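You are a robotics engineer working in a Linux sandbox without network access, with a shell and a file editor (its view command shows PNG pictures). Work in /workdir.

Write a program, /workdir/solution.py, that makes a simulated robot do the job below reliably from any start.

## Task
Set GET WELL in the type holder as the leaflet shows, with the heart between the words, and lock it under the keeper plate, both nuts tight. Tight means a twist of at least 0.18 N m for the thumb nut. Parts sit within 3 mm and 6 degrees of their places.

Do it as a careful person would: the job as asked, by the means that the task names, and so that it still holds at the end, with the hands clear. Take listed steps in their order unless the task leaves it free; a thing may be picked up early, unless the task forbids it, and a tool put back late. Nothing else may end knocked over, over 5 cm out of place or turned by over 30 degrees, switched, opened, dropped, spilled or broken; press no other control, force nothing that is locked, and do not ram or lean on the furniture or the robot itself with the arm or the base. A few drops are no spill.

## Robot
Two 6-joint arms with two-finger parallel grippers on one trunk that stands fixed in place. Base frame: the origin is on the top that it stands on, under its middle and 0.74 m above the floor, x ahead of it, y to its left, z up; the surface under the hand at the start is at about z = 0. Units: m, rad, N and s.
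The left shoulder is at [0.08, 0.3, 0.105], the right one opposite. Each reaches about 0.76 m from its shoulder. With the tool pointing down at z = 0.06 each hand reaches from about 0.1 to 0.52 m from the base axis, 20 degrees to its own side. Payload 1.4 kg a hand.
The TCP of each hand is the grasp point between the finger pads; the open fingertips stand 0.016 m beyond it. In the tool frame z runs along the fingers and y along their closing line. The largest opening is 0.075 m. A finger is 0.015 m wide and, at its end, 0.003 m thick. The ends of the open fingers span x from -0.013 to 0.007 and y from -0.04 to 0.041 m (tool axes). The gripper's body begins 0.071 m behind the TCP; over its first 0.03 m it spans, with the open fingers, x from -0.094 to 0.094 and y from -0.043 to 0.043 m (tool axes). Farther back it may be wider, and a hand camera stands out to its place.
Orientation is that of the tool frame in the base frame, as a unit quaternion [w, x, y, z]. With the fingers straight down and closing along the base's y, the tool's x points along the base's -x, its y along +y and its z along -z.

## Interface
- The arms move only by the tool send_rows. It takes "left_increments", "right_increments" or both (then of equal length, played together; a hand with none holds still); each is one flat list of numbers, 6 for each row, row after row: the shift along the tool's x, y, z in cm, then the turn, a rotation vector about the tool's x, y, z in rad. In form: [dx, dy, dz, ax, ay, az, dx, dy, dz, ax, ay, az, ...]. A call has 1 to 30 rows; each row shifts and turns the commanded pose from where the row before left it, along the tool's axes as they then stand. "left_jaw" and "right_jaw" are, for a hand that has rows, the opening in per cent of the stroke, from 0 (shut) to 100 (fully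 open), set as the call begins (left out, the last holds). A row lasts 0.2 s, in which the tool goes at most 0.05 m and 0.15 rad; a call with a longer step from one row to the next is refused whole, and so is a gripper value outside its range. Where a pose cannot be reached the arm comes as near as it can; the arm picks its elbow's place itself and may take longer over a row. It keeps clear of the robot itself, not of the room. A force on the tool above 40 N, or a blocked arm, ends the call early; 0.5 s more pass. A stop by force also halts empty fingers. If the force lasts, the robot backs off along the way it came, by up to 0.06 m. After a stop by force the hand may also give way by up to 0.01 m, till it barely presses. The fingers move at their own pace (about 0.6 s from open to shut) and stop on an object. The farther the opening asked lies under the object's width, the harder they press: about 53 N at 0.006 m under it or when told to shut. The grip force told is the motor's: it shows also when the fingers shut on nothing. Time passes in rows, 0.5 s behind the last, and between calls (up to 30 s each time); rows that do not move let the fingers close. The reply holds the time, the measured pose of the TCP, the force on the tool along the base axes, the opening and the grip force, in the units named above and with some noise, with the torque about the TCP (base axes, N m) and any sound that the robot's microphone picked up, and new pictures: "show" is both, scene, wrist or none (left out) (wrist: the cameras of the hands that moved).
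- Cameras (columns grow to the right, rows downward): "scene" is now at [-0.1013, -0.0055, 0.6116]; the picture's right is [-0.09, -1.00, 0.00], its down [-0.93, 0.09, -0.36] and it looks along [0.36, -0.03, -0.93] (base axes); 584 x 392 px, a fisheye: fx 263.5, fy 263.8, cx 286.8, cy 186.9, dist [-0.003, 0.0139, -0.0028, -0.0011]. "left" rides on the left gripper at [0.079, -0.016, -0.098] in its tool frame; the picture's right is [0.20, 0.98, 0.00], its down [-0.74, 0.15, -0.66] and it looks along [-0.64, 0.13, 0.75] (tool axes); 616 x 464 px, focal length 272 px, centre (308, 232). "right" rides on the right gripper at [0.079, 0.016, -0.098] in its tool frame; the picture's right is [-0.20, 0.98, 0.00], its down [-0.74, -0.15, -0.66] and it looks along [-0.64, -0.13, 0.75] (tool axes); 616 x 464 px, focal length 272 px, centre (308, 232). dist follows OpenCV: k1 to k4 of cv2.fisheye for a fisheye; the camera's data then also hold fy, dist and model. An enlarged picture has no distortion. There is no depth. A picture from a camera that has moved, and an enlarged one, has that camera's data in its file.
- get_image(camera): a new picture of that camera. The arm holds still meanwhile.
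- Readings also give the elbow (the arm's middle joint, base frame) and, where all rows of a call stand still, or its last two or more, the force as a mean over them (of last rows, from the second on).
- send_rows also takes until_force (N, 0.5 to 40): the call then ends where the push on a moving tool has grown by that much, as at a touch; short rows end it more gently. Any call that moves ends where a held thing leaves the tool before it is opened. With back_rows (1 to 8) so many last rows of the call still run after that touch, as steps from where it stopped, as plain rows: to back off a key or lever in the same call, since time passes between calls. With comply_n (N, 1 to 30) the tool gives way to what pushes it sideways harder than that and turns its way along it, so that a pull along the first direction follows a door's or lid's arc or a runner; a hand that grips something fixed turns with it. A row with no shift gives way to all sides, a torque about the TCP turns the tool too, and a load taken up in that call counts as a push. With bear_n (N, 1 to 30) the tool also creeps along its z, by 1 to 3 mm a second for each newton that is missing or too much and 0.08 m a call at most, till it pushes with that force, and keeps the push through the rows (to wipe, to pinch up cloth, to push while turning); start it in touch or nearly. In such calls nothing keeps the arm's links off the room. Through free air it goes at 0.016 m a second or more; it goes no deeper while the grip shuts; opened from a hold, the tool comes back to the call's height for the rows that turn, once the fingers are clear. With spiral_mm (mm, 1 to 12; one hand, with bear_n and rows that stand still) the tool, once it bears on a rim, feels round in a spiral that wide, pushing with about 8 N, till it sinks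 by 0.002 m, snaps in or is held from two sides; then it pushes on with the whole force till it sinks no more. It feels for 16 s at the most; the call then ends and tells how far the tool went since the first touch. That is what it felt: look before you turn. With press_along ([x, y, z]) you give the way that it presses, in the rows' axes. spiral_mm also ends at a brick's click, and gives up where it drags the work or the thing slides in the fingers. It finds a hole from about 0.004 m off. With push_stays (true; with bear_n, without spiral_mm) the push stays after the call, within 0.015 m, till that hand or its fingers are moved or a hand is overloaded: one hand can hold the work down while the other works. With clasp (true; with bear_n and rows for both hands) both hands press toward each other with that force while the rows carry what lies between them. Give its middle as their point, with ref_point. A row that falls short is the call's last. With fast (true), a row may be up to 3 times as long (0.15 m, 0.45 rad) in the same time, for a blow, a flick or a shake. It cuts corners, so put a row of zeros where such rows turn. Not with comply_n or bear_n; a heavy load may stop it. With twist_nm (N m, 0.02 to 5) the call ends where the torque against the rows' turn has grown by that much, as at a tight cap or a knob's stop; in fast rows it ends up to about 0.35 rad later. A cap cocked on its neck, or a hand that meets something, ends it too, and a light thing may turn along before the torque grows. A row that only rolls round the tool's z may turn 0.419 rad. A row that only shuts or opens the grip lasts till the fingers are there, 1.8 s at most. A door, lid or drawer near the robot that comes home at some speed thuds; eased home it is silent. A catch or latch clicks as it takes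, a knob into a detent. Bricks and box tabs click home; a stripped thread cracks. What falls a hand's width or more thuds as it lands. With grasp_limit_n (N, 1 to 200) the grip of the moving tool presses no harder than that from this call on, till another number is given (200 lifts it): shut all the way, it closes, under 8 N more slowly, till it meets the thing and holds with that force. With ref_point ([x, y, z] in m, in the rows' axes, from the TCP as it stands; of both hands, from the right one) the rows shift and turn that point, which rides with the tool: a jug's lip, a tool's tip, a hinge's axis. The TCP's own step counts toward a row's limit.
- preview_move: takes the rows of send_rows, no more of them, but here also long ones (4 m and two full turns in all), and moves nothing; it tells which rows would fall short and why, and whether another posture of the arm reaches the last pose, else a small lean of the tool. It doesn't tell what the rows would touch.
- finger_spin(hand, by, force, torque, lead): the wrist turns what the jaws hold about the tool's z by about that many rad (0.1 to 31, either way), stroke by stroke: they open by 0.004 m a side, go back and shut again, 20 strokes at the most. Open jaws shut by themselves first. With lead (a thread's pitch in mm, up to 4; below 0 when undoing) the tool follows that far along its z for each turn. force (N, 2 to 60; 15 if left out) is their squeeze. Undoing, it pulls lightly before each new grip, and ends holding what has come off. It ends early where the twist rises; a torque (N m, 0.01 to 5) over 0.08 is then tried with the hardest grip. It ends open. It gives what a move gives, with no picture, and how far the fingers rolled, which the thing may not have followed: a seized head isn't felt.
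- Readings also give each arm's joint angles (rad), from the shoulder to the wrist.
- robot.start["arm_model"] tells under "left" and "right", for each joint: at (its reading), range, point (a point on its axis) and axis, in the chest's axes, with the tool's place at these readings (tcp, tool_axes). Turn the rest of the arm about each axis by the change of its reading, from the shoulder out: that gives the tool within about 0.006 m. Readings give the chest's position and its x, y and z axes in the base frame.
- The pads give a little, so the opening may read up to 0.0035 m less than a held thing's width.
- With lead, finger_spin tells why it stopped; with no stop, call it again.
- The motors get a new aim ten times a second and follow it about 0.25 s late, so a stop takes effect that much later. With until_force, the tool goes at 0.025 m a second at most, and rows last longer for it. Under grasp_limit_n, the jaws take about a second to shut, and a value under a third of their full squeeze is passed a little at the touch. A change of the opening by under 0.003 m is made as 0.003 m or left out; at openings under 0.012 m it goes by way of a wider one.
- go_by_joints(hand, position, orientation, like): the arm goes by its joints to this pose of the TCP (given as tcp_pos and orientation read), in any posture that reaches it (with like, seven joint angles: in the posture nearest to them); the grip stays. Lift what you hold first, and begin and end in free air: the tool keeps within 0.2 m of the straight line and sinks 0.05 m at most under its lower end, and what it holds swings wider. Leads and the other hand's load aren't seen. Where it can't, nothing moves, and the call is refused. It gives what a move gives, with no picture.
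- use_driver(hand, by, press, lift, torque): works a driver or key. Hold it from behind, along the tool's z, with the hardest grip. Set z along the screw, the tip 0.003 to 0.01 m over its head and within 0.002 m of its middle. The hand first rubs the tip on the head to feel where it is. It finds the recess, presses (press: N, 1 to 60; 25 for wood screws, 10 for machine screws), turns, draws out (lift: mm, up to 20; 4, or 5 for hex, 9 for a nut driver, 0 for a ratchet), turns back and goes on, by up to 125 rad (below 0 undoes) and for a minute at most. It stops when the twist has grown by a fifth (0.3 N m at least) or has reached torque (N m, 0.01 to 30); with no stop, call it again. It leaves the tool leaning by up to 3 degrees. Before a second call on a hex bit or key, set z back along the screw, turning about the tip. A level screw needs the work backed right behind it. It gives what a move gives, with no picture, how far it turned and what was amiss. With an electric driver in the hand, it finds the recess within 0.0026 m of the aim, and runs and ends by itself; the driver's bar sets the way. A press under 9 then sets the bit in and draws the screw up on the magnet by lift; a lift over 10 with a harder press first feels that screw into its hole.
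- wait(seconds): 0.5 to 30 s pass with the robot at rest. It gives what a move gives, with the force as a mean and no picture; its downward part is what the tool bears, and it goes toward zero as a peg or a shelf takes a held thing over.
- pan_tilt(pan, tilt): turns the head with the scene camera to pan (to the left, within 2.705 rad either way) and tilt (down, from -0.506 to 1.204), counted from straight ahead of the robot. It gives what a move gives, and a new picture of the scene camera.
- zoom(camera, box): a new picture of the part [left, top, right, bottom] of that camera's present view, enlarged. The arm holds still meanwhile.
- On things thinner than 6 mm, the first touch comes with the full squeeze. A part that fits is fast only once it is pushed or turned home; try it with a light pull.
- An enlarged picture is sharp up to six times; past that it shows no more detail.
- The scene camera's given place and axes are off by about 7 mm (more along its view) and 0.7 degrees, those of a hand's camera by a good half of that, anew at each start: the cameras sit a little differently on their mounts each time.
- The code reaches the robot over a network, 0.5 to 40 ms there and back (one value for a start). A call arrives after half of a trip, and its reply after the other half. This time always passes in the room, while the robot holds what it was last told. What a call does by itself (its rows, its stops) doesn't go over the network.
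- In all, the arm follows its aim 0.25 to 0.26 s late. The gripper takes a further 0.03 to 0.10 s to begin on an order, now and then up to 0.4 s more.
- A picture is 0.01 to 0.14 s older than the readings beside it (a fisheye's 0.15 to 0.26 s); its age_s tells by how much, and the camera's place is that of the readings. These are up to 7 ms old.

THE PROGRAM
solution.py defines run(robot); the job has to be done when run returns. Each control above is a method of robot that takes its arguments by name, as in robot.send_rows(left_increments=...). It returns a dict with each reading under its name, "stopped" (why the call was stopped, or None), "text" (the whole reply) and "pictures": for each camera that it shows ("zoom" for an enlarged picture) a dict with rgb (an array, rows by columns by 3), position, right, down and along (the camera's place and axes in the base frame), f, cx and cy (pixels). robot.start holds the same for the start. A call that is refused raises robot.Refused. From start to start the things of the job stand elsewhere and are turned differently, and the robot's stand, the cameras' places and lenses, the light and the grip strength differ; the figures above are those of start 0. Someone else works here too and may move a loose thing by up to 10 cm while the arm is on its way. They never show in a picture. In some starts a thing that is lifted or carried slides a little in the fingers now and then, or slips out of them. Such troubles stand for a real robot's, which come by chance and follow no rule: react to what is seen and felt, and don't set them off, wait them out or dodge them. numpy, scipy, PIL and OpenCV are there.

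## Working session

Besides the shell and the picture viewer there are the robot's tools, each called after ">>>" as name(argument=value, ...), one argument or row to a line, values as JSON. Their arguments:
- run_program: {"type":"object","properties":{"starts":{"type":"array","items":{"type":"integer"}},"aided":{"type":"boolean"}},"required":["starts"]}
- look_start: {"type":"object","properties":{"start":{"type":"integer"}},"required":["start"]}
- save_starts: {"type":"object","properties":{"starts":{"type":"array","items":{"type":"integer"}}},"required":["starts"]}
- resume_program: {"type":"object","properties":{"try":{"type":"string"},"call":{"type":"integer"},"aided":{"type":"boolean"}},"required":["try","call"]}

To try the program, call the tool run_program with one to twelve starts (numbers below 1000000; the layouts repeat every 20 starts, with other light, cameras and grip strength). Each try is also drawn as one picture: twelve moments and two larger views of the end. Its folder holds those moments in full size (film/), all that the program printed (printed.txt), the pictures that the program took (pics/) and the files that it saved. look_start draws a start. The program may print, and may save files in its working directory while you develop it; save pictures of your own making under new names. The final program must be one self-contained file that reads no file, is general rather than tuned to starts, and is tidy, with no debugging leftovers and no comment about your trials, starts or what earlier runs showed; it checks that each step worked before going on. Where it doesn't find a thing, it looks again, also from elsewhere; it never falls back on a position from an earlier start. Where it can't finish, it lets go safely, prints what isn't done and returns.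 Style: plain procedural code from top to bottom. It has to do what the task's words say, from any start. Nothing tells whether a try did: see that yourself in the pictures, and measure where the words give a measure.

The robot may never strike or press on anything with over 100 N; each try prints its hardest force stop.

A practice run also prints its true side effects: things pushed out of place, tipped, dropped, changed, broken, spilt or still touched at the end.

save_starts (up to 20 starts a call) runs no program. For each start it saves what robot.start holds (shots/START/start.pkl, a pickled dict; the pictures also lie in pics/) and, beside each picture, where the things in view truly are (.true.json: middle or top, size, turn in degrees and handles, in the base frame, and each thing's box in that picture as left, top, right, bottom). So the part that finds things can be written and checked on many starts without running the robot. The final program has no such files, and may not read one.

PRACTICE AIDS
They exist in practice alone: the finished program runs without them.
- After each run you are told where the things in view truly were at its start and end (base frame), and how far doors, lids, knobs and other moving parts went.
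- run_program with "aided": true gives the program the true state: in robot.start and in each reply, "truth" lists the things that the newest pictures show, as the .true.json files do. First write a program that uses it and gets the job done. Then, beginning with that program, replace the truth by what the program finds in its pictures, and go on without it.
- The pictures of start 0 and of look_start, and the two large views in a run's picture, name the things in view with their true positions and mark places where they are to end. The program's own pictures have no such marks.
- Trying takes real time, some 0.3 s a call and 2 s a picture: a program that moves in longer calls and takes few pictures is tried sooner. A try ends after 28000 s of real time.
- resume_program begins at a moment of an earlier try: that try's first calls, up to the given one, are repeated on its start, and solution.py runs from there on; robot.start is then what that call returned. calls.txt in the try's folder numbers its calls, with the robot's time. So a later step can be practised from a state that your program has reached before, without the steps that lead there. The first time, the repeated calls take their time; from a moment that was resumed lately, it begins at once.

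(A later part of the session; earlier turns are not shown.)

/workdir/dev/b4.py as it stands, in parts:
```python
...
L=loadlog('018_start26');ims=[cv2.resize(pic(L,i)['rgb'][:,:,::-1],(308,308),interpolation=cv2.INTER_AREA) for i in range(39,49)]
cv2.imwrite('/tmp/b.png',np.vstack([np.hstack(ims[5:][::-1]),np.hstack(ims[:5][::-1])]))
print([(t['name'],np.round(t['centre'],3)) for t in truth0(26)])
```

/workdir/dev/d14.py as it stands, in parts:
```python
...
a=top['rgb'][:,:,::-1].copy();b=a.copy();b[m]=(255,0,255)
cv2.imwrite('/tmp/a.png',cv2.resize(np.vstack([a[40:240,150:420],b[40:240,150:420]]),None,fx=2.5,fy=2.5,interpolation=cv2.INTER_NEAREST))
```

>>> run_program(
  starts=[312,313,314,315,316,317,318,319,320,321,322,323],
)

```text
start 312: the program ran to its end; ended at 1345 s after 895 calls; force stops 0; side effects: none; picture: runs/040_start312/film.png
truly, at the start (base frame, m): type holder middle [0.255, -0.28, 0.026], turned -90.0 degrees; letter g block middle [0.307, 0.088, 0.019], turned -165.0 degrees; letter e block middle [0.032, -0.471, 0.013], turned -178.0 degrees; letter t block middle [0.188, 0.004, 0.019], turned -31.0 degrees; heart block middle [0.241, -0.581, 0.019], turned 86.0 degrees; letter w block middle [0.428, -0.491, 0.019], turned -10.0 degrees; letter e block middle [0.401, 0.06, 0.019], turned 135.0 degrees; letter l block middle [0.292, -0.579, 0.019], turned -23.0 degrees; letter l block middle [0.127, -0.069, 0.015], turned 88.0 degrees; keeper plate middle [0.375, -0.28, 0.018], turned -90.0 degrees; thumb nut middle [0.333, -0.018, 0.015], turned 163.0 degrees; plate rest middle [0.375, -0.28, 0.011], turned -90.0 degrees; project board middle [0.425, -0.28, 0.003], turned -90.0 degrees; gingham middle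 [0.248, 0.264, 0.024], its own corners [[0.278, 0.361, 0.003], [0.176, 0.301, 0.001], [0.218, 0.324, 0.027], [0.367, 0.181, 0.001]], 22% lying open; leaflet middle [0.606, -0.28, 0.139], turned -90.0 degrees; letter f block middle [0.27, -0.08, 0.019], turned -90.0 degrees
truly, at the end (base frame, m): type holder middle [0.255, -0.28, 0.026], turned -90.0 degrees; letter g block middle [0.255, -0.211, 0.029], turned -90.0 degrees; letter e block middle [0.255, -0.309, 0.029], turned -90.0 degrees; letter t block middle [0.255, -0.25, 0.029], turned -90.0 degrees; heart block middle [0.255, -0.27, 0.029], turned -90.0 degrees; letter w block middle [0.255, -0.29, 0.029], turned -90.0 degrees; letter e block middle [0.255, -0.231, 0.029], turned -90.0 degrees; letter l block middle [0.255, -0.328, 0.029], turned -90.0 degrees; letter l block middle [0.255, -0.348, 0.029], turned -90.0 degrees; keeper plate middle [0.254, -0.28, 0.031], turned -90.0 degrees; thumb nut middle [0.255, -0.176, 0.043], turned 111.0 degrees; thumb nut middle [0.255, -0.384, 0.043], turned -76.0 degrees; letter c block middle [0.27, -0.48, 0.019], turned -83.0 degrees; gingham middle [0.248, 0.264, 0.024], its own corners [[0.278, 0.361, 0.003], [0.176, 0.301, 0.001], [0.218, 0.324, 0.027], [0.367, 0.181, 0.001]], 22% lying open; plate rest middle [0.375, -0.28, 0.011], turned -90.0 degrees; project board middle [0.425, -0.28, 0.003], turned -90.0 degrees
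Trying the G in pocket 1 again, as the block has slid in the fingers.
Trying the G in pocket 1 again, as the block does not go home.
Trying the W in pocket 5 again, as the right arm stopped: stopped in row 5 (right hand): the held thing left the tool; the commanded pose is now the measured one.
Trying the E in pocket 6 again, as the right arm stopped: stopped in row 15 (right hand): the held thing left the tool; the commanded pose is now the measured one.
Trying the keeper plate again, as the right arm stopped: stopped in row 4 (right hand): the held thing left the tool; the commanded pose is now the measured one.
Trying the right nut again, as the right arm stopped: stopped in row 5 (right hand): the held thing left the tool; the commanded pose is now the measured one.
GET WELL is set, with the heart between the words, and both nuts are tight.

start 313: the program ran to its end; ended at 1317 s after 861 calls; force stops 0; side effects: none; picture: runs/040_start313/film.png
truly, at the start (base frame, m): type holder middle [0.305, -0.08, 0.026], turned -90.0 degrees; letter g block middle [0.199, 0.191, 0.019], turned 29.0 degrees; letter t block middle [0.212, 0.144, 0.019], turned -96.0 degrees; heart block middle [0.228, -0.353, 0.019], turned 128.0 degrees; letter w block middle [0.466, -0.234, 0.019], turned -89.0 degrees; letter e block middle [0.399, 0.249, 0.019], turned -18.0 degrees; letter l block middle [0.165, -0.279, 0.013], turned -122.0 degrees; letter l block middle [0.315, 0.248, 0.019], turned 160.0 degrees; keeper plate middle [0.425, -0.08, 0.018], turned -90.0 degrees; thumb nut middle [0.395, 0.19, 0.015], turned -90.0 degrees; thumb nut middle [0.395, -0.35, 0.015], turned -90.0 degrees; letter c block middle [0.32, -0.28, 0.019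], turned -83.0 degrees; letter f block middle [0.32, 0.12, 0.019], turned -90.0 degrees; gingham middle [0.298, 0.464, 0.024], its own corners [[0.328, 0.561, 0.003], [0.226, 0.501, 0.001], [0.268, 0.524, 0.027], [0.417, 0.381, 0.001]], 22% lying open; plate rest middle [0.425, -0.08, 0.011], turned -90.0 degrees; project board middle [0.475, -0.08, 0.003], turned -90.0 degrees
truly, at the end (base frame, m): type holder middle [0.305, -0.08, 0.026], turned -90.0 degrees; letter g block middle [0.305, -0.011, 0.029], turned -90.0 degrees; letter e block middle [0.305, -0.109, 0.029], turned -90.0 degrees; letter t block middle [0.305, -0.05, 0.029], turned -90.0 degrees; heart block middle [0.305, -0.07, 0.029], turned -90.0 degrees; letter w block middle [0.305, -0.089, 0.029], turned -90.0 degrees; letter e block middle [0.305, -0.03, 0.029], turned -90.0 degrees; letter l block middle [0.305, -0.128, 0.029], turned -90.0 degrees; letter l block middle [0.305, -0.148, 0.029], turned -90.0 degrees; keeper plate middle [0.305, -0.079, 0.031], turned -90.0 degrees; thumb nut middle [0.305, 0.024, 0.043], turned 44.0 degrees; thumb nut middle [0.305, -0.184, 0.043], turned -87.0 degrees; gingham middle [0.298, 0.464, 0.024], its own corners [[0.328, 0.561, 0.003], [0.226, 0.501, 0.001], [0.268, 0.524, 0.027], [0.417, 0.381, 0.001]], 22% lying open; letter c block middle [0.32, -0.28, 0.019], turned -83.0 degrees; letter f block middle [0.32, 0.12, 0.019], turned -90.0 degrees
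GET WELL is set, with the heart between the words, and both nuts are tight.

start 314: the program ran to its end; ended at 1276 s after 822 calls; force stops 0; side effects: none; picture: runs/040_start314/film.png
truly, at the start (base frame, m): type holder middle [0.284, -0.14, 0.026], turned -90.0 degrees; letter g block middle [0.269, 0.167, 0.019], turned -84.0 degrees; letter e block middle [0.425, -0.475, 0.019], turned -83.0 degrees; letter t block middle [0.224, 0.226, 0.019], turned 174.0 degrees; heart block middle [0.185, -0.486, 0.019], turned -116.0 degrees; letter w block middle [0.426, -0.285, 0.019], turned 176.0 degrees; letter e block middle [0.389, 0.085, 0.019], turned 171.0 degrees; letter l block middle [0.345, -0.479, 0.019], turned 114.0 degrees; letter l block middle [0.236, 0.083, 0.019], turned 170.0 degrees; keeper plate middle [0.404, -0.139, 0.018], turned -90.0 degrees; thumb nut middle [0.372, 0.131, 0.015], turned -90.0 degrees; thumb nut middle [0.367, -0.391, 0.015], turned -100.0 degrees; letter c block middle [0.3, -0.34, 0.019], turned -83.0 degrees; gingham middle [0.298, 0.414, 0.024], its own corners [[0.328, 0.511, 0.003], [0.226, 0.451, 0.001], [0.268, 0.474, 0.027], [0.417, 0.331, 0.001]], 22% lying open; plate rest middle [0.404, -0.139, 0.011], turned -90.0 degrees; project board middle [0.454, -0.139, 0.003], turned -90.0 degrees
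truly, at the end (base frame, m): type holder middle [0.284, -0.139, 0.026], turned -90.0 degrees; letter g block middle [0.283, -0.071, 0.029], turned -90.0 degrees; letter e block middle [0.284, -0.169, 0.029], turned -90.0 degrees; letter t block middle [0.284, -0.11, 0.029], turned -90.0 degrees; heart block middle [0.284, -0.129, 0.029], turned -90.0 degrees; letter w block middle [0.284, -0.149, 0.029], turned -90.0 degrees; letter e block middle [0.284, -0.09, 0.029], turned -90.0 degrees; letter l block middle [0.284, -0.208, 0.029], turned -90.0 degrees; letter l block middle [0.283, -0.188, 0.029], turned -90.0 degrees; keeper plate middle [0.283, -0.14, 0.031], turned -90.0 degrees; thumb nut middle [0.284, -0.035, 0.043], turned 37.0 degrees; thumb nut middle [0.284, -0.243, 0.043], turned -79.0 degrees; gingham middle [0.298, 0.414, 0.024], its own corners [[0.328, 0.511, 0.003], [0.226, 0.451, 0.001], [0.268, 0.474, 0.027], [0.417, 0.331, 0.001]], 22% lying open; letter c block middle [0.3, -0.34, 0.019], turned -83.0 degrees
GET WELL is set, with the heart between the words, and both nuts are tight.

start 315: the program ran to its end; ended at 1349 s after 853 calls; force stops 0; side effects: none; picture: runs/040_start315/film.png
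truly, at the start (base frame, m): type holder middle [0.287, -0.131, 0.026], turned -90.0 degrees; letter g block middle [0.186, 0.07, 0.019], turned 78.0 degrees; letter e block middle [0.195, -0.335, 0.019], turned 65.0 degrees; letter t block middle [0.188, 0.212, 0.019], turned -27.0 degrees; heart block middle [0.365, -0.468, 0.019], turned 139.0 degrees; letter w block middle [0.5, -0.228, 0.019], turned 57.0 degrees; letter e block middle [0.191, 0.163, 0.019], turned -159.0 degrees; letter l block middle [0.413, -0.461, 0.019], turned -34.0 degrees; letter l block middle [0.438, 0.079, 0.019], turned -95.0 degrees; keeper plate middle [0.407, -0.132, 0.018], turned -90.0 degrees; thumb nut middle [0.379, 0.138, 0.015], turned -90.0 degrees; thumb nut middle [0.394, -0.409, 0.015], turned -69.0 degrees; letter c block middle [0.3, -0.331, 0.019], turned -83.0 degrees; gingham middle [0.298, 0.414, 0.024], its own corners [[0.328, 0.511, 0.003], [0.226, 0.451, 0.001], [0.268, 0.474, 0.027], [0.417, 0.331, 0.001]], 22% lying open; plate rest middle [0.407, -0.132, 0.011], turned -90.0 degrees; project board middle [0.457, -0.132, 0.003], turned -90.0 degrees
truly, at the end (base frame, m): type holder middle [0.287, -0.13, 0.026], turned -91.0 degrees; letter g block middle [0.287, -0.062, 0.029], turned -90.0 degrees; letter e block middle [0.286, -0.16, 0.029], turned -91.0 degrees; letter t block middle [0.287, -0.101, 0.029], turned -90.0 degrees; heart block middle [0.287, -0.12, 0.029], turned -91.0 degrees; letter w block middle [0.287, -0.14, 0.029], turned -90.0 degrees; letter e block middle [0.287, -0.081, 0.029], turned -90.0 degrees; letter l block middle [0.286, -0.199, 0.029], turned -90.0 degrees; letter l block middle [0.286, -0.179, 0.029], turned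 -91.0 degrees; keeper plate middle [0.287, -0.13, 0.031], turned -90.0 degrees; thumb nut middle [0.288, -0.026, 0.043], turned -146.0 degrees; thumb nut middle [0.286, -0.234, 0.043], turned 107.0 degrees; gingham middle [0.298, 0.414, 0.024], its own corners [[0.328, 0.511, 0.003], [0.226, 0.451, 0.001], [0.268, 0.474, 0.027], [0.417, 0.331, 0.001]], 22% lying open; letter c block middle [0.3, -0.331, 0.019], turned -83.0 degrees
Trying the left nut again, as the nut is not to be seen on its stud.
GET WELL is set, with the heart between the words, and both nuts are tight.

start 316: the program ran to its end; ended at 1376 s after 918 calls; force stops 0; side effects: none; picture: runs/040_start316/film.png
truly, at the start (base frame, m): type holder middle [0.288, -0.15, 0.026], turned 76.0 degrees; letter g block middle [0.471, 0.102, 0.019], turned -175.0 degrees; letter t block middle [0.178, 0.176, 0.016], turned -55.0 degrees; heart block middle [0.423, -0.475, 0.019], turned -175.0 degrees; letter w block middle [0.364, -0.308, 0.019], turned 80.0 degrees; letter e block middle [0.348, 0.237, 0.019], turned -101.0 degrees; letter l block middle [0.351, -0.486, 0.019], turned 129.0 degrees; letter l block middle [0.152, 0.052, 0.013], turned -91.0 degrees; keeper plate middle [0.425, -0.13, 0.018], turned -90.0 degrees; thumb nut middle [0.382, 0.131, 0.015], turned -122.0 degrees; thumb nut middle [0.395, -0.4, 0.015], turned -90.0 degrees; letter c block middle [0.32, -0.33, 0.019], turned -83.0 degrees; gingham middle [0.298, 0.414, 0.024], its own corners [[0.328, 0.511, 0.003], [0.226, 0.451, 0.001], [0.268, 0.474, 0.027], [0.417, 0.331, 0.001]], 22% lying open; plate rest middle [0.425, -0.13, 0.011], turned -90.0 degrees; project board middle [0.475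, -0.13, 0.003], turned -90.0 degrees; letter f block middle [0.32, 0.07, 0.019], turned -90.0 degrees
truly, at the end (base frame, m): type holder middle [0.288, -0.15, 0.026], turned 76.0 degrees; letter g block middle [0.27, -0.217, 0.029], turned 76.0 degrees; letter e block middle [0.275, -0.197, 0.029], turned 76.0 degrees; letter t block middle [0.28, -0.179, 0.029], turned 76.0 degrees; heart block middle [0.285, -0.16, 0.029], turned 75.0 degrees; letter w block middle [0.29, -0.141, 0.029], turned 76.0 degrees; letter e block middle [0.295, -0.122, 0.029], turned 75.0 degrees; letter l block middle [0.305, -0.084, 0.029], turned 76.0 degrees; letter l block middle [0.3, -0.103, 0.029], turned 75.0 degrees; keeper plate middle [0.288, -0.15, 0.031], turned -104.0 degrees; thumb nut middle [0.314, -0.049, 0.043], turned 106.0 degrees; thumb nut middle [0.262, -0.251, 0.043], turned -67.0 degrees; gingham middle [0.298, 0.414, 0.024], its own corners [[0.328, 0.511, 0.003], [0.226, 0.451, 0.001], [0.268, 0.474, 0.027], [0.417, 0.331, 0.001]], 22% lying open; letter c block middle [0.32, -0.33, 0.019], turned -83.0 degrees
GET WELL is set, with the heart between the words, and both nuts are tight.

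start 317: the program ran to its end; ended at 1354 s after 904 calls; force stops 0; side effects: none; picture: runs/040_start317/film.png
truly, at the start (base frame, m): type holder middle [0.305, -0.13, 0.026], turned -90.0 degrees; letter g block middle [0.248, 0.057, 0.019], turned 63.0 degrees; letter t block middle [0.124, 0.147, 0.013], turned -57.0 degrees; letter w block middle [0.451, -0.345, 0.019], turned -148.0 degrees; letter e block middle [0.45, 0.09, 0.019], turned -61.0 degrees; letter l block middle [0.278, -0.382, 0.019], turned -15.0 degrees; letter l block middle [0.125, 0.084, 0.013], turned 105.0 degrees; keeper plate middle [0.425, -0.13, 0.018], turned -90.0 degrees; thumb nut middle [0.377, 0.135, 0.015], turned 167.0 degrees; thumb nut middle [0.395, -0.4, 0.015], turned -90.0 degrees; letter c block middle [0.32, -0.33, 0.019], turned -83.0 degrees; gingham middle [0.298, 0.414, 0.024], its own corners [[0.328, 0.511, 0.003], [0.226, 0.451, 0.001], [0.268, 0.474, 0.027], [0.417, 0.331, 0.001]], 22% lying open; plate rest middle [0.425, -0.13, 0.011], turned -90.0 degrees; project board middle [0.475, -0.13, 0.003], turned -90.0 degrees; letter f block middle [0.32, 0.07, 0.019], turned -90.0 degrees; leaflet middle [0.656, -0.13, 0.139], turned -90.0 degrees
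truly, at the end (base frame, m): type holder middle [0.305, -0.13, 0.026], turned -90.0 degrees; letter g block middle [0.305, -0.061, 0.029], turned -90.0 degrees; letter e block middle [0.304, -0.159, 0.029], turned -90.0 degrees; letter t block middle [0.305, -0.1, 0.029], turned -90.0 degrees; heart block middle [0.304, -0.12, 0.029], turned -90.0 degrees; letter w block middle [0.305, -0.139, 0.029], turned -90.0 degrees; letter e block middle [0.304, -0.081, 0.029], turned -90.0 degrees; letter l block middle [0.305, -0.198, 0.029], turned -90.0 degrees; letter l block middle [0.304, -0.179, 0.029], turned -90.0 degrees; keeper plate middle [0.304, -0.13, 0.031], turned -90.0 degrees; thumb nut middle [0.305, -0.026, 0.043], turned 36.0 degrees; thumb nut middle [0.304, -0.234, 0.043], turned -67.0 degrees; gingham middle [0.298, 0.414, 0.024], its own corners [[0.328, 0.511, 0.003], [0.226, 0.451, 0.001], [0.268, 0.474, 0.027], [0.417, 0.331, 0.001]], 22% lying open; letter c block middle [0.32, -0.33, 0.019], turned -83.0 degrees
Trying the E in pocket 2 again, as the left arm stopped: stopped in row 9 (left hand): the held thing left the tool; the commanded pose is now the measured one.
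GET WELL is set, with the heart between the words, and both nuts are tight.

start 318: the program ran to its end; ended at 1501 s after 976 calls; force stops 0; side effects: none; picture: runs/040_start318/film.png
truly, at the start (base frame, m): type holder middle [0.303, -0.046, 0.026], turned -90.0 degrees; letter g block middle [0.294, 0.247, 0.019], turned 145.0 degrees; letter t block middle [0.247, 0.198, 0.019], turned 164.0 degrees; heart block middle [0.183, -0.256, 0.017], turned 51.0 degrees; letter w block middle [0.466, -0.263, 0.019], turned 52.0 degrees; letter e block middle [0.231, 0.246, 0.019], turned 131.0 degrees; letter l block middle [0.408, -0.364, 0.019], turned 143.0 degrees; letter l block middle [0.434, 0.197, 0.019], turned -30.0 degrees; keeper plate middle [0.423, -0.045, 0.018], turned -90.0 degrees; thumb nut middle [0.392, 0.225, 0.015], turned -90.0 degrees; thumb nut middle [0.394, -0.315, 0.015], turned -90.0 degrees; letter c block middle [0.319, -0.246, 0.019], turned -83.0 degrees; letter f block middle [0.317, 0.154, 0.019], turned -90.0 degrees; gingham middle [0.298, 0.514, 0.024], its own corners [[0.328, 0.611, 0.003], [0.226, 0.551, 0.001], [0.268, 0.574, 0.027], [0.417, 0.431, 0.001]], 22% lying open; plate rest middle [0.423, -0.045, 0.011], turned -90.0 degrees; project board middle [0.473, -0.045, 0.003], turned -90.0 degrees
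truly, at the end (base frame, m): type holder middle [0.303, -0.045, 0.026], turned -90.0 degrees; letter g block middle [0.303, 0.023, 0.029], turned -90.0 degrees; letter e block middle [0.303, -0.075, 0.029], turned -90.0 degrees; letter t block middle [0.303, -0.016, 0.029], turned -90.0 degrees; heart block middle [0.303, -0.035, 0.029], turned -90.0 degrees; letter w block middle [0.303, -0.055, 0.029], turned -90.0 degrees; letter e block middle [0.303, 0.004, 0.029], turned -90.0 degrees; letter l block middle [0.304, -0.094, 0.029], turned -90.0 degrees; letter l block middle [0.304, -0.114, 0.029], turned -90.0 degrees; keeper plate middle [0.303, -0.045, 0.031], turned -90.0 degrees; thumb nut middle [0.303, 0.059, 0.043], turned -69.0 degrees; thumb nut middle [0.304, -0.149, 0.043], turned -79.0 degrees; gingham middle [0.298, 0.514, 0.024], its own corners [[0.328, 0.611, 0.003], [0.226, 0.551, 0.001], [0.268, 0.574, 0.027], [0.417, 0.431, 0.001]], 22% lying open; letter c block middle [0.319, -0.246, 0.019], turned -83.0 degrees; letter f block middle [0.317, 0.154, 0.019], turned -90.0 degrees
Trying the L in pocket 7 again, as the block has slid in the fingers.
GET WELL is set, with the heart between the words, and both nuts are tight.

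start 319: the program ran to its end; ended at 1642 s after 1139 calls; force stops 0; side effects: none; picture: runs/040_start319/film.png
truly, at the start (base frame, m): type holder middle [0.305, -0.13, 0.026], turned -90.0 degrees; letter g block middle [0.293, 0.176, 0.019], turned -169.0 degrees; letter e block middle [0.422, -0.471, 0.019], turned -93.0 degrees; letter t block middle [0.495, 0.093, 0.019], turned 111.0 degrees; letter w block middle [0.456, -0.319, 0.019], turned 7.0 degrees; letter e block middle [0.451, 0.219, 0.019], turned 26.0 degrees; letter l block middle [0.298, -0.411, 0.019], turned 27.0 degrees; letter l block middle [0.386, 0.207, 0.019], turned -174.0 degrees; keeper plate middle [0.425, -0.13, 0.018], turned -90.0 degrees; thumb nut middle [0.395, 0.14, 0.015], turned -90.0 degrees; thumb nut middle [0.395, -0.4, 0.015], turned -90.0 degrees; letter c block middle [0.32, -0.33, 0.019], turned -83.0 degrees; gingham middle [0.298, 0.414, 0.024], its own corners [[0.328, 0.511, 0.003], [0.226, 0.451, 0.001], [0.268, 0.474, 0.027], [0.417, 0.331, 0.001]], 22% lying open; plate rest middle [0.425, -0.13, 0.011], turned -90.0 degrees; project board middle [0.475, -0.13, 0.003], turned -90.0 degrees; letter f block middle [0.32, 0.07, 0.019], turned -90.0 degrees
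truly, at the end (base frame, m): type holder middle [0.305, -0.129, 0.026], turned -90.0 degrees; letter g block middle [0.305, -0.061, 0.029], turned -90.0 degrees; letter e block middle [0.305, -0.158, 0.029], turned -90.0 degrees; letter t block middle [0.305, -0.099, 0.029], turned -91.0 degrees; heart block middle [0.305, -0.119, 0.029], turned -90.0 degrees; letter w block middle [0.305, -0.139, 0.029], turned -90.0 degrees; letter e block middle [0.305, -0.08, 0.029], turned -90.0 degrees; letter l block middle [0.304, -0.178, 0.029], turned -90.0 degrees; letter l block middle [0.304, -0.198, 0.029], turned -90.0 degrees; keeper plate middle [0.304, -0.129, 0.031], turned -90.0 degrees; thumb nut middle [0.305, -0.025, 0.043], turned 40.0 degrees; thumb nut middle [0.304, -0.233, 0.043], turned -100.0 degrees; gingham middle [0.298, 0.414, 0.024], its own corners [[0.328, 0.511, 0.003], [0.226, 0.451, 0.001], [0.268, 0.474, 0.027], [0.417, 0.331, 0.001]], 22% lying open; letter c block middle [0.32, -0.33, 0.019], turned -83.0 degrees
GET WELL is set, with the heart between the words, and both nuts are tight.

start 320: the program ran to its end; ended at 1263 s after 825 calls; force stops 0; side effects: none; picture: runs/040_start320/film.png
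truly, at the start (base frame, m): type holder middle [0.305, -0.13, 0.026], turned -90.0 degrees; letter g block middle [0.43, 0.073, 0.019], turned 112.0 degrees; letter e block middle [0.486, -0.426, 0.019], turned 27.0 degrees; letter t block middle [0.328, 0.123, 0.019], turned 165.0 degrees; letter w block middle [0.483, -0.345, 0.019], turned -10.0 degrees; letter e block middle [0.208, 0.13, 0.019], turned 97.0 degrees; letter l block middle [0.363, -0.444, 0.019], turned 90.0 degrees; letter l block middle [0.352, 0.226, 0.019], turned -111.0 degrees; keeper plate middle [0.425, -0.13, 0.018], turned -90.0 degrees; thumb nut middle [0.411, 0.157, 0.015], turned -37.0 degrees; thumb nut middle [0.395, -0.4, 0.015], turned -90.0 degrees; letter c block middle [0.32, -0.33, 0.019], turned -83.0 degrees; gingham middle [0.298, 0.414, 0.024], its own corners [[0.328, 0.511, 0.003], [0.226, 0.451, 0.001], [0.268, 0.474, 0.027], [0.417, 0.331, 0.001]], 22% lying open; plate rest middle [0.425, -0.13, 0.011], turned -90.0 degrees; project board middle [0.475, -0.13, 0.003], turned -90.0 degrees; letter f block middle [0.32, 0.07, 0.019], turned -90.0 degrees
truly, at the end (base frame, m): type holder middle [0.305, -0.13, 0.026], turned -90.0 degrees; letter g block middle [0.305, -0.062, 0.029], turned -90.0 degrees; letter e block middle [0.305, -0.16, 0.029], turned -90.0 degrees; letter t block middle [0.305, -0.101, 0.029], turned -90.0 degrees; heart block middle [0.305, -0.12, 0.029], turned -90.0 degrees; letter w block middle [0.305, -0.14, 0.029], turned -90.0 degrees; letter e block middle [0.305, -0.081, 0.029], turned -90.0 degrees; letter l block middle [0.305, -0.179, 0.029], turned -90.0 degrees; letter l block middle [0.305, -0.199, 0.029], turned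 -90.0 degrees; keeper plate middle [0.305, -0.131, 0.031], turned -90.0 degrees; thumb nut middle [0.305, -0.026, 0.043], turned 91.0 degrees; thumb nut middle [0.305, -0.234, 0.043], turned -97.0 degrees; gingham middle [0.298, 0.414, 0.024], its own corners [[0.328, 0.511, 0.003], [0.226, 0.451, 0.001], [0.268, 0.474, 0.027], [0.417, 0.331, 0.001]], 22% lying open; letter c block middle [0.32, -0.33, 0.019], turned -83.0 degrees
GET WELL is set, with the heart between the words, and both nuts are tight.

start 321: the program ran to its end; ended at 1586 s after 1053 calls; force stops 0; side effects: none; picture: runs/040_start321/film.png
truly, at the start (base frame, m): type holder middle [0.299, -0.138, 0.026], turned -94.0 degrees; letter g block middle [0.279, 0.192, 0.019], turned 57.0 degrees; letter e block middle [0.383, -0.474, 0.019], turned 2.0 degrees; letter t block middle [0.356, 0.19, 0.019], turned 147.0 degrees; letter w block middle [0.484, -0.154, 0.019], turned 26.0 degrees; letter e block middle [0.449, 0.114, 0.019], turned 170.0 degrees; letter l block middle [0.443, -0.408, 0.019], turned 130.0 degrees; letter l block middle [0.206, 0.164, 0.019], turned 105.0 degrees; keeper plate middle [0.418, -0.145, 0.018], turned -94.0 degrees; thumb nut middle [0.405, 0.126, 0.015], turned -94.0 degrees; thumb nut middle [0.372, -0.413, 0.015], turned -94.0 degrees; letter c block middle [0.301, -0.338, 0.019], turned -87.0 degrees; gingham middle [0.298, 0.414, 0.024], its own corners [[0.328, 0.511, 0.003], [0.226, 0.451, 0.001], [0.268, 0.474, 0.027], [0.417, 0.331, 0.001]], 22% lying open; plate rest middle [0.418, -0.145, 0.011], turned -94.0 degrees; project board middle [0.468, -0.148, 0.003], turned -94.0 degrees; letter f block middle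 [0.326, 0.061, 0.019], turned -94.0 degrees
truly, at the end (base frame, m): type holder middle [0.299, -0.137, 0.026], turned -94.0 degrees; letter g block middle [0.303, -0.069, 0.029], turned -94.0 degrees; letter e block middle [0.297, -0.166, 0.029], turned -94.0 degrees; letter t block middle [0.301, -0.108, 0.029], turned -94.0 degrees; heart block middle [0.299, -0.128, 0.029], turned -94.0 degrees; letter w block middle [0.298, -0.147, 0.029], turned -94.0 degrees; letter e block middle [0.302, -0.088, 0.029], turned -94.0 degrees; letter l block middle [0.296, -0.186, 0.029], turned -94.0 degrees; letter l block middle [0.294, -0.205, 0.029], turned -94.0 degrees; keeper plate middle [0.298, -0.137, 0.031], turned -94.0 degrees; thumb nut middle [0.305, -0.033, 0.043], turned -136.0 degrees; thumb nut middle [0.292, -0.241, 0.043], turned -22.0 degrees; gingham middle [0.298, 0.414, 0.024], its own corners [[0.328, 0.511, 0.003], [0.226, 0.451, 0.001], [0.268, 0.474, 0.027], [0.417, 0.331, 0.001]], 22% lying open; letter c block middle [0.301, -0.338, 0.019], turned -87.0 degrees
Trying the W in pocket 5 again, as the right arm stopped: stopped in row 11 (right hand): the held thing left the tool; the commanded pose is now the measured one.
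Trying the W in pocket 5 again, as the right arm stopped: stopped in row 5 (right hand): the held thing left the tool; the commanded pose is now the measured one.
Trying the right nut again, as the right arm stopped: stopped in row 7 (right hand): the held thing left the tool; the commanded pose is now the measured one.
GET WELL is set, with the heart between the words, and both nuts are tight.

start 322: the program ran to its end; ended at 1429 s after 977 calls; force stops 0; side effects: none; picture: runs/040_start322/film.png
truly, at the start (base frame, m): type holder middle [0.31, -0.066, 0.026], turned -84.0 degrees; letter g block middle [0.163, 0.115, 0.013], turned -104.0 degrees; letter e block middle [0.162, -0.291, 0.013], turned 30.0 degrees; letter t block middle [0.285, 0.286, 0.019], turned 159.0 degrees; heart block middle [0.302, -0.433, 0.019], turned -85.0 degrees; letter w block middle [0.521, 0.003, 0.019], turned 20.0 degrees; letter e block middle [0.214, 0.174, 0.019], turned -61.0 degrees; letter l block middle [0.275, -0.373, 0.019], turned -105.0 degrees; letter l block middle [0.381, 0.261, 0.019], turned 166.0 degrees; keeper plate middle [0.425, -0.08, 0.018], turned -90.0 degrees; thumb nut middle [0.395, 0.19, 0.015], turned -90.0 degrees; thumb nut middle [0.395, -0.35, 0.015], turned -90.0 degrees; letter c block middle [0.32, -0.28, 0.019], turned -83.0 degrees; letter f block middle [0.32, 0.12, 0.019], turned -90.0 degrees; gingham middle [0.298, 0.464, 0.024], its own corners [[0.328, 0.561, 0.003], [0.226, 0.501, 0.001], [0.268, 0.524, 0.027], [0.417, 0.381, 0.001]], 22% lying open; plate rest middle [0.425, -0.08, 0.011], turned -90.0 degrees
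truly, at the end (base frame, m): type holder middle [0.31, -0.066, 0.026], turned -84.0 degrees; letter g block middle [0.303, 0.003, 0.029], turned -84.0 degrees; letter e block middle [0.313, -0.095, 0.029], turned -84.0 degrees; letter t block middle [0.307, -0.036, 0.029], turned -84.0 degrees; heart block middle [0.309, -0.056, 0.029], turned -84.0 degrees; letter w block middle [0.311, -0.075, 0.029], turned -84.0 degrees; letter e block middle [0.305, -0.017, 0.029], turned -84.0 degrees; letter l block middle [0.316, -0.114, 0.029], turned -84.0 degrees; letter l block middle [0.317, -0.134, 0.029], turned -84.0 degrees; keeper plate middle [0.31, -0.066, 0.031], turned -84.0 degrees; thumb nut middle [0.299, 0.038, 0.043], turned -134.0 degrees; thumb nut middle [0.321, -0.169, 0.043], turned 91.0 degrees; gingham middle [0.298, 0.464, 0.024], its own corners [[0.328, 0.561, 0.003], [0.226, 0.501, 0.001], [0.268, 0.524, 0.027], [0.417, 0.381, 0.001]], 22% lying open; letter c block middle [0.32, -0.28, 0.019], turned -83.0 degrees; letter f block middle [0.32, 0.12, 0.019], turned -90.0 degrees
Trying the T in pocket 3 again, as the right arm stopped: stopped in row 4 (right hand): the held thing left the tool; the commanded pose is now the measured one.
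Trying the E in pocket 6 again, as the right arm stopped: out of reach.
GET WELL is set, with the heart between the words, and both nuts are tight.

start 323: the program ran to its end; ended at 1468 s after 949 calls; force stops 0; side effects: none; picture: runs/040_start323/film.png
truly, at the start (base frame, m): type holder middle [0.305, -0.13, 0.026], turned -90.0 degrees; letter g block middle [0.457, 0.071, 0.019], turned -130.0 degrees; letter e block middle [0.162, -0.464, 0.013], turned -8.0 degrees; letter t block middle [0.423, 0.211, 0.019], turned -117.0 degrees; letter w block middle [0.473, -0.32, 0.019], turned -117.0 degrees; letter e block middle [0.363, 0.093, 0.019], turned -1.0 degrees; letter l block middle [0.471, -0.393, 0.019], turned 176.0 degrees; letter l block middle [0.242, 0.057, 0.019], turned -67.0 degrees; keeper plate middle [0.425, -0.13, 0.018], turned -90.0 degrees; thumb nut middle [0.395, 0.14, 0.015], turned -90.0 degrees; thumb nut middle [0.395, -0.4, 0.015], turned -90.0 degrees; letter c block middle [0.32, -0.33, 0.019], turned -83.0 degrees; gingham middle [0.298, 0.414, 0.024], its own corners [[0.328, 0.511, 0.003], [0.226, 0.451, 0.001], [0.268, 0.474, 0.027], [0.417, 0.331, 0.001]], 22% lying open; plate rest middle [0.425, -0.13, 0.011], turned -90.0 degrees; project board middle [0.475, -0.13, 0.003], turned -90.0 degrees; letter f block middle [0.32, 0.07, 0.019], turned -90.0 degrees
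truly, at the end (base frame, m): type holder middle [0.305, -0.129, 0.026], turned -90.0 degrees; letter g block middle [0.305, -0.061, 0.029], turned -90.0 degrees; letter e block middle [0.305, -0.159, 0.029], turned -90.0 degrees; letter t block middle [0.305, -0.1, 0.029], turned -91.0 degrees; heart block middle [0.305, -0.119, 0.029], turned -90.0 degrees; letter w block middle [0.305, -0.139, 0.029], turned -90.0 degrees; letter e block middle [0.305, -0.08, 0.029], turned -90.0 degrees; keeper plate middle [0.306, -0.129, 0.031], turned -90.0 degrees; thumb nut middle [0.305, -0.025, 0.043], turned -82.0 degrees; thumb nut middle [0.305, -0.233, 0.043], turned 116.0 degrees; gingham middle [0.298, 0.414, 0.024], its own corners [[0.328, 0.511, 0.003], [0.226, 0.451, 0.001], [0.268, 0.474, 0.027], [0.417, 0.331, 0.001]], 22% lying open; letter c block middle [0.32, -0.33, 0.019], turned -83.0 degrees
GET WELL is set, with the heart between the words, and both nuts are tight.
```

View /workdir/runs/040_start323/film.png

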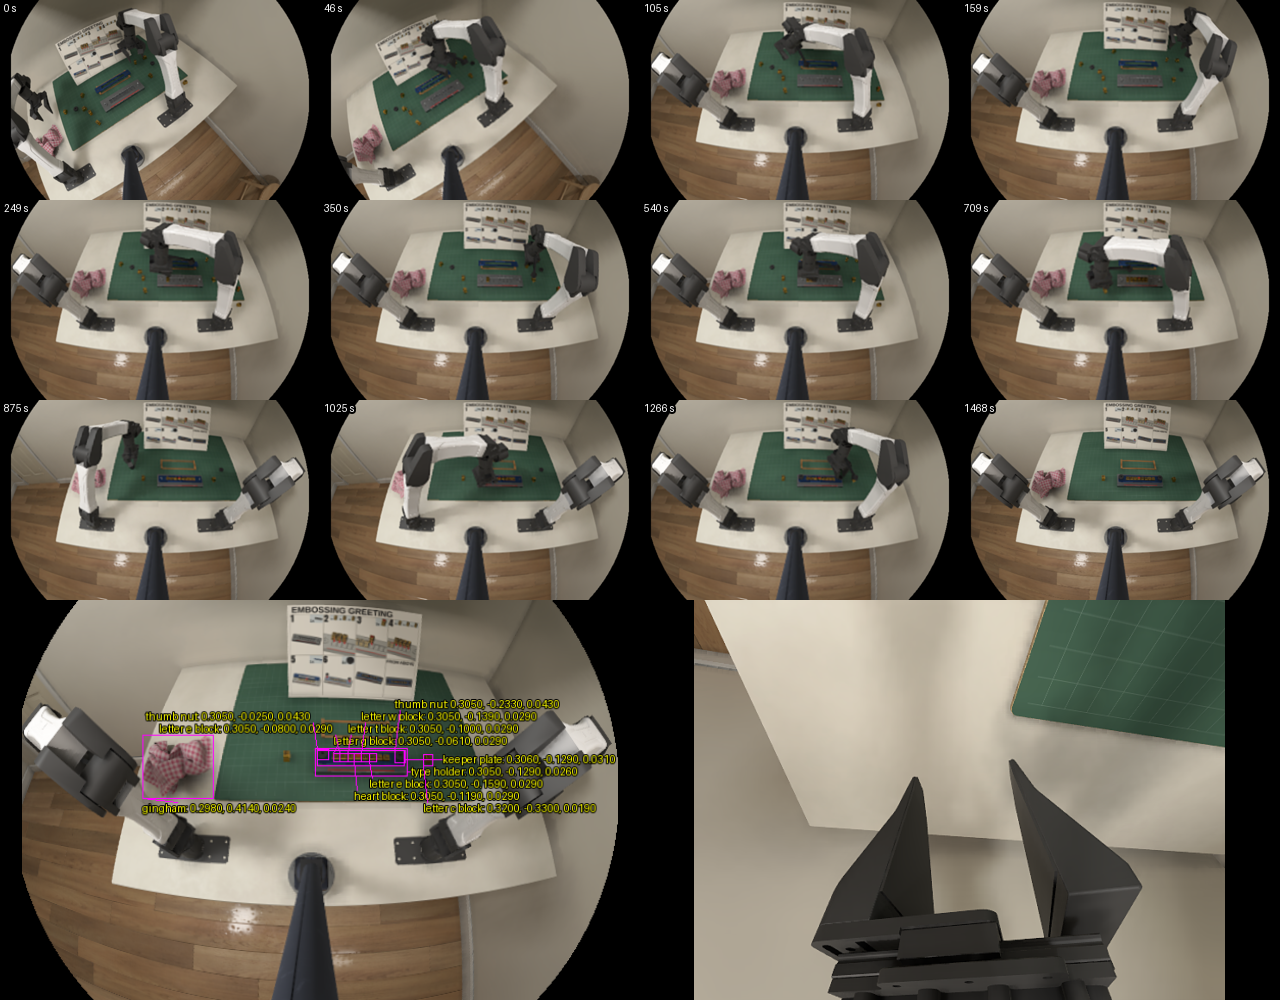

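```bash
cd /workdir; ls runs/040_start323/ runs/040_start323/film; ls runs/040_start323/pics | grep png | tail -30; tail -12 runs/040_start323/calls.txt | cut -c1-200
```

```text
runs/040_start323/:
calls.txt
film
film.png
pics
printed.txt
solution.py

runs/040_start323/film:
00_0s.png
01_46s.png
02_105s.png
03_159s.png
04_249s.png
05_350s.png
06_540s.png
07_709s.png
08_875s.png
09_1025s.png
10_1266s.png
11_1468s.png
865_right.png
866_zoom.png
869_right.png
870_zoom.png
872_right.png
873_zoom.png
878_right.png
879_zoom.png
882_right.png
883_zoom.png
892_right.png
893_zoom.png
903_right.png
904_zoom.png
912_right.png
913_zoom.png
922_right.png
923_zoom.png
933_right.png
934_zoom.png
943_right.png
944_zoom.png
953_right.png
954_zoom.png
962_right.png
963_zoom.png
974_right.png
975_zoom.png
989_right.png
990_zoom.png
938 1448.2 s send_rows
939 1449.3 s send_rows
940 1450.5 s send_rows
941 1451.6 s send_rows
942 1452.8 s send_rows
943 1454.3 s send_rows
944 1455.9 s send_rows
945 1456.7 s go_by_joints
946 1458.0 s send_rows
947 1458.8 s go_by_joints
948 1463.3 s send_rows
949 1467.9 s send_rows
```

```bash
cd /workdir; cat > dev/rows.py <<'E'
import sys,glob,cv2,numpy as np,os
tiles=[]
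for d in sorted(glob.glob(f'/workdir/runs/{sys.argv[1]}_start*')):
    fs=sorted(glob.glob(d+'/pics/*_right.png')+glob.glob(d+'/pics/*_left.png'),key=lambda f:int(os.path.basename(f).split('_')[0]))[-22:]
    best=None
    for f in fs:
        im=cv2.imread(f);h=cv2.cvtColor(im,cv2.COLOR_BGR2HSV)
        blue=((h[...,0]>100)&(h[...,0]<125)&(h[...,1]>110)&(h[...,2]>30)).astype(np.uint8)
        near=cv2.dilate(blue,np.ones((25,25),np.uint8))>0
        m=(h[...,0]>12)&(h[...,0]<32)&(h[...,1]>120)&(h[...,2]>60)&near
        if best is None or m.sum()>best[0]: best=(m.sum(),f,im,m)
    _,f,im,m=best
    ys,xs=np.nonzero(m);cx,cy=int(np.median(xs)),int(np.median(ys))
    x0=np.clip(cx-170,0,im.shape[1]-340);y0=np.clip(cy-120,0,im.shape[0]-240)
    t=cv2.resize(im[y0:y0+240,x0:x0+340],None,fx=1.4,fy=1.4,interpolation=cv2.INTER_CUBIC)
    t=np.clip(t*1.4,0,255).astype(np.uint8)
    cv2.putText(t,d[-3:]+' '+os.path.basename(f),(5,18),0,.6,(255,255,255),2);tiles.append(t)
while len(tiles)%3: tiles.append(tiles[0]*0)
cv2.imwrite('/tmp/a.png',np.vstack([np.hstack(tiles[i:i+3]) for i in range(0,len(tiles),3)]))
E
python dev/rows.py 040
```

```text
(no output)
```

View /tmp/a.png

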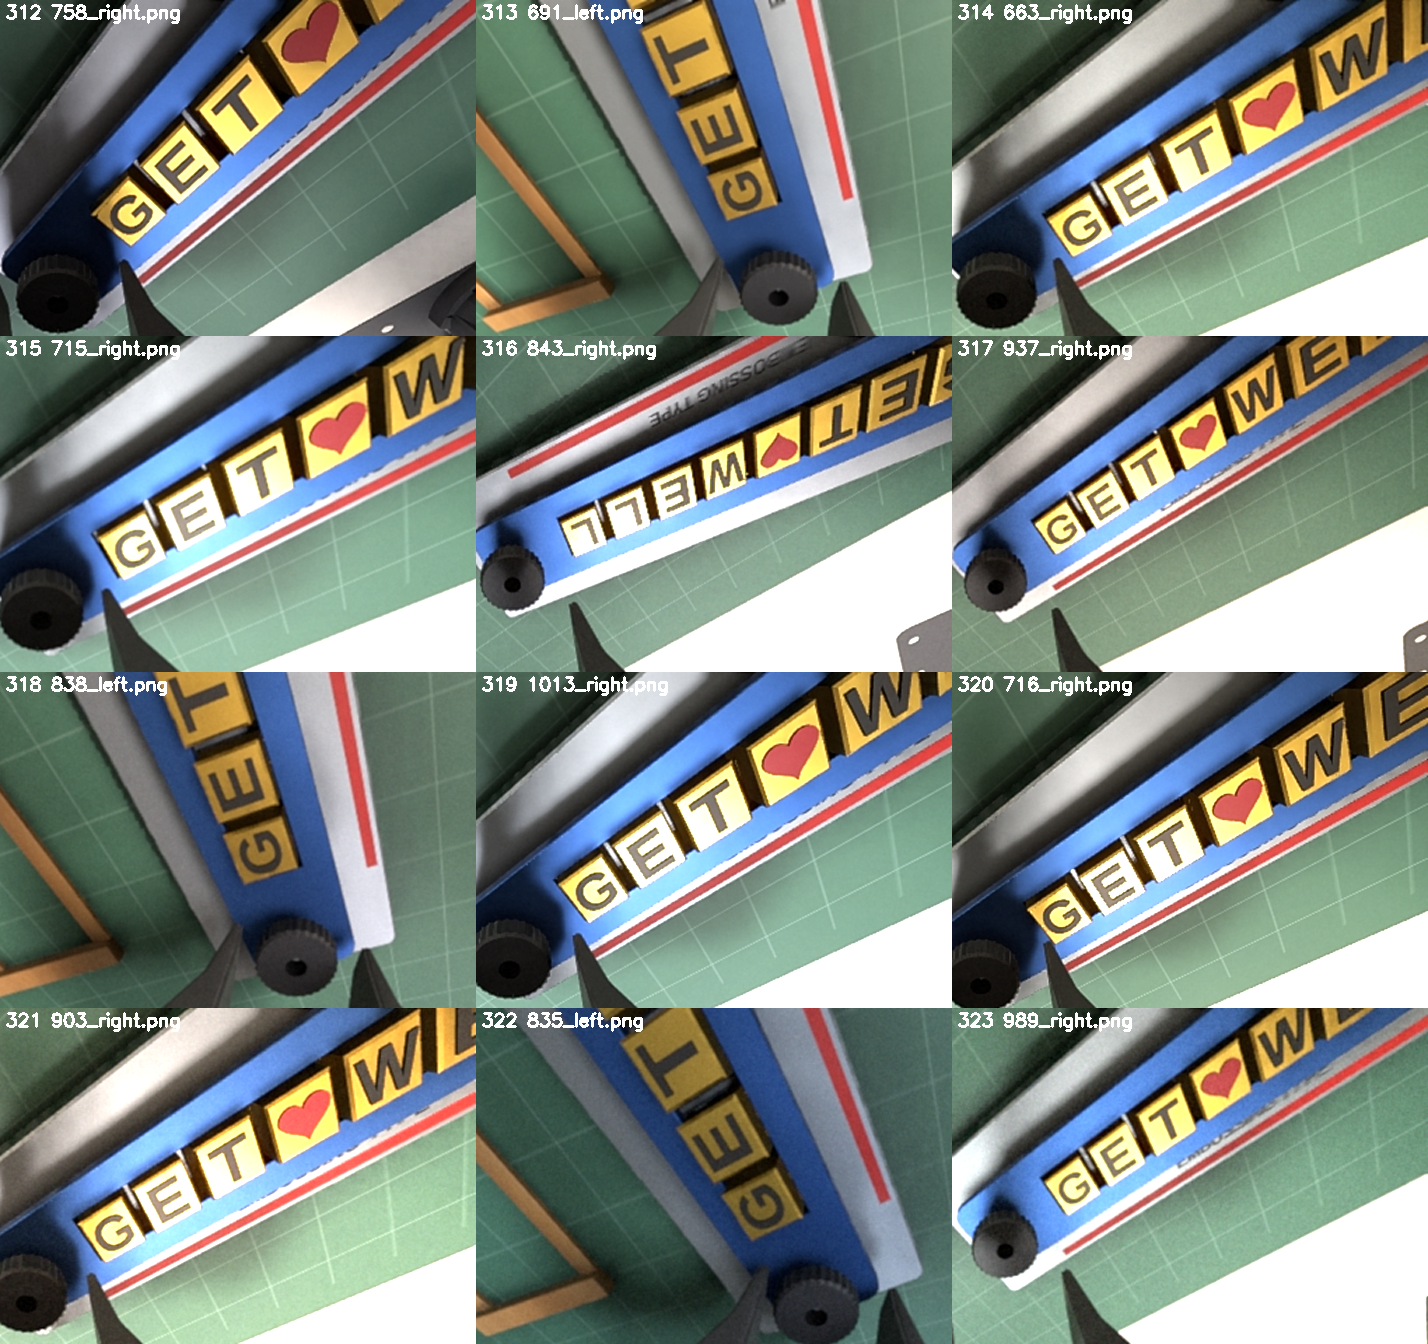

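```bash
cd /workdir; python - <<'E'
import glob,cv2,numpy as np,os
d='runs/040_start323'
fs=sorted(glob.glob(d+'/pics/*_right.png')+glob.glob(d+'/pics/*_left.png'),key=lambda f:int(os.path.basename(f).split('_')[0]))
print([os.path.basename(f) for f in fs[-45:]])
sel=fs[-45::4]
t=[cv2.putText(cv2.resize(np.clip(cv2.imread(f)*1.3,0,255).astype(np.uint8),(400,300)),os.path.basename(f),(5,18),0,.6,(255,255,255),2) for f in sel]
cv2.imwrite('/tmp/a.png',np.vstack([np.hstack(t[i:i+4]) for i in range(0,12,4)]))
tiles=[]
for d in sorted(glob.glob('runs/040_start*')):
    im=cv2.imread(sorted(glob.glob(d+'/film/*'))[-1]);h,w=im.shape[:2]
    c=im[int(h*.25):int(h*.56),int(w*.25):int(w*.85)]
    tiles.append(cv2.putText(cv2.resize(np.clip(c*1.4,0,255).astype(np.uint8),(700,240),interpolation=cv2.INTER_CUBIC),d[-3:],(5,18),0,.6,(255,255,255),2))
print(im.shape)
cv2.imwrite('/tmp/b.png',np.vstack([np.hstack(tiles[i:i+2]) for i in range(0,12,2)]))
E
```

```text
['641_right.png', '644_right.png', '651_right.png', '653_right.png', '659_right.png', '662_right.png', '664_right.png', '666_right.png', '668_right.png', '671_right.png', '677_left.png', '696_left.png', '703_left.png', '706_left.png', '709_left.png', '715_left.png', '719_left.png', '732_left.png', '743_left.png', '753_left.png', '764_left.png', '775_left.png', '784_left.png', '795_left.png', '806_left.png', '816_left.png', '824_left.png', '843_right.png', '857_right.png', '862_right.png', '865_right.png', '869_right.png', '872_right.png', '878_right.png', '882_right.png', '892_right.png', '903_right.png', '912_right.png', '922_right.png', '933_right.png', '943_right.png', '953_right.png', '962_right.png', '974_right.png', '989_right.png']
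(400, 640, 3)
```

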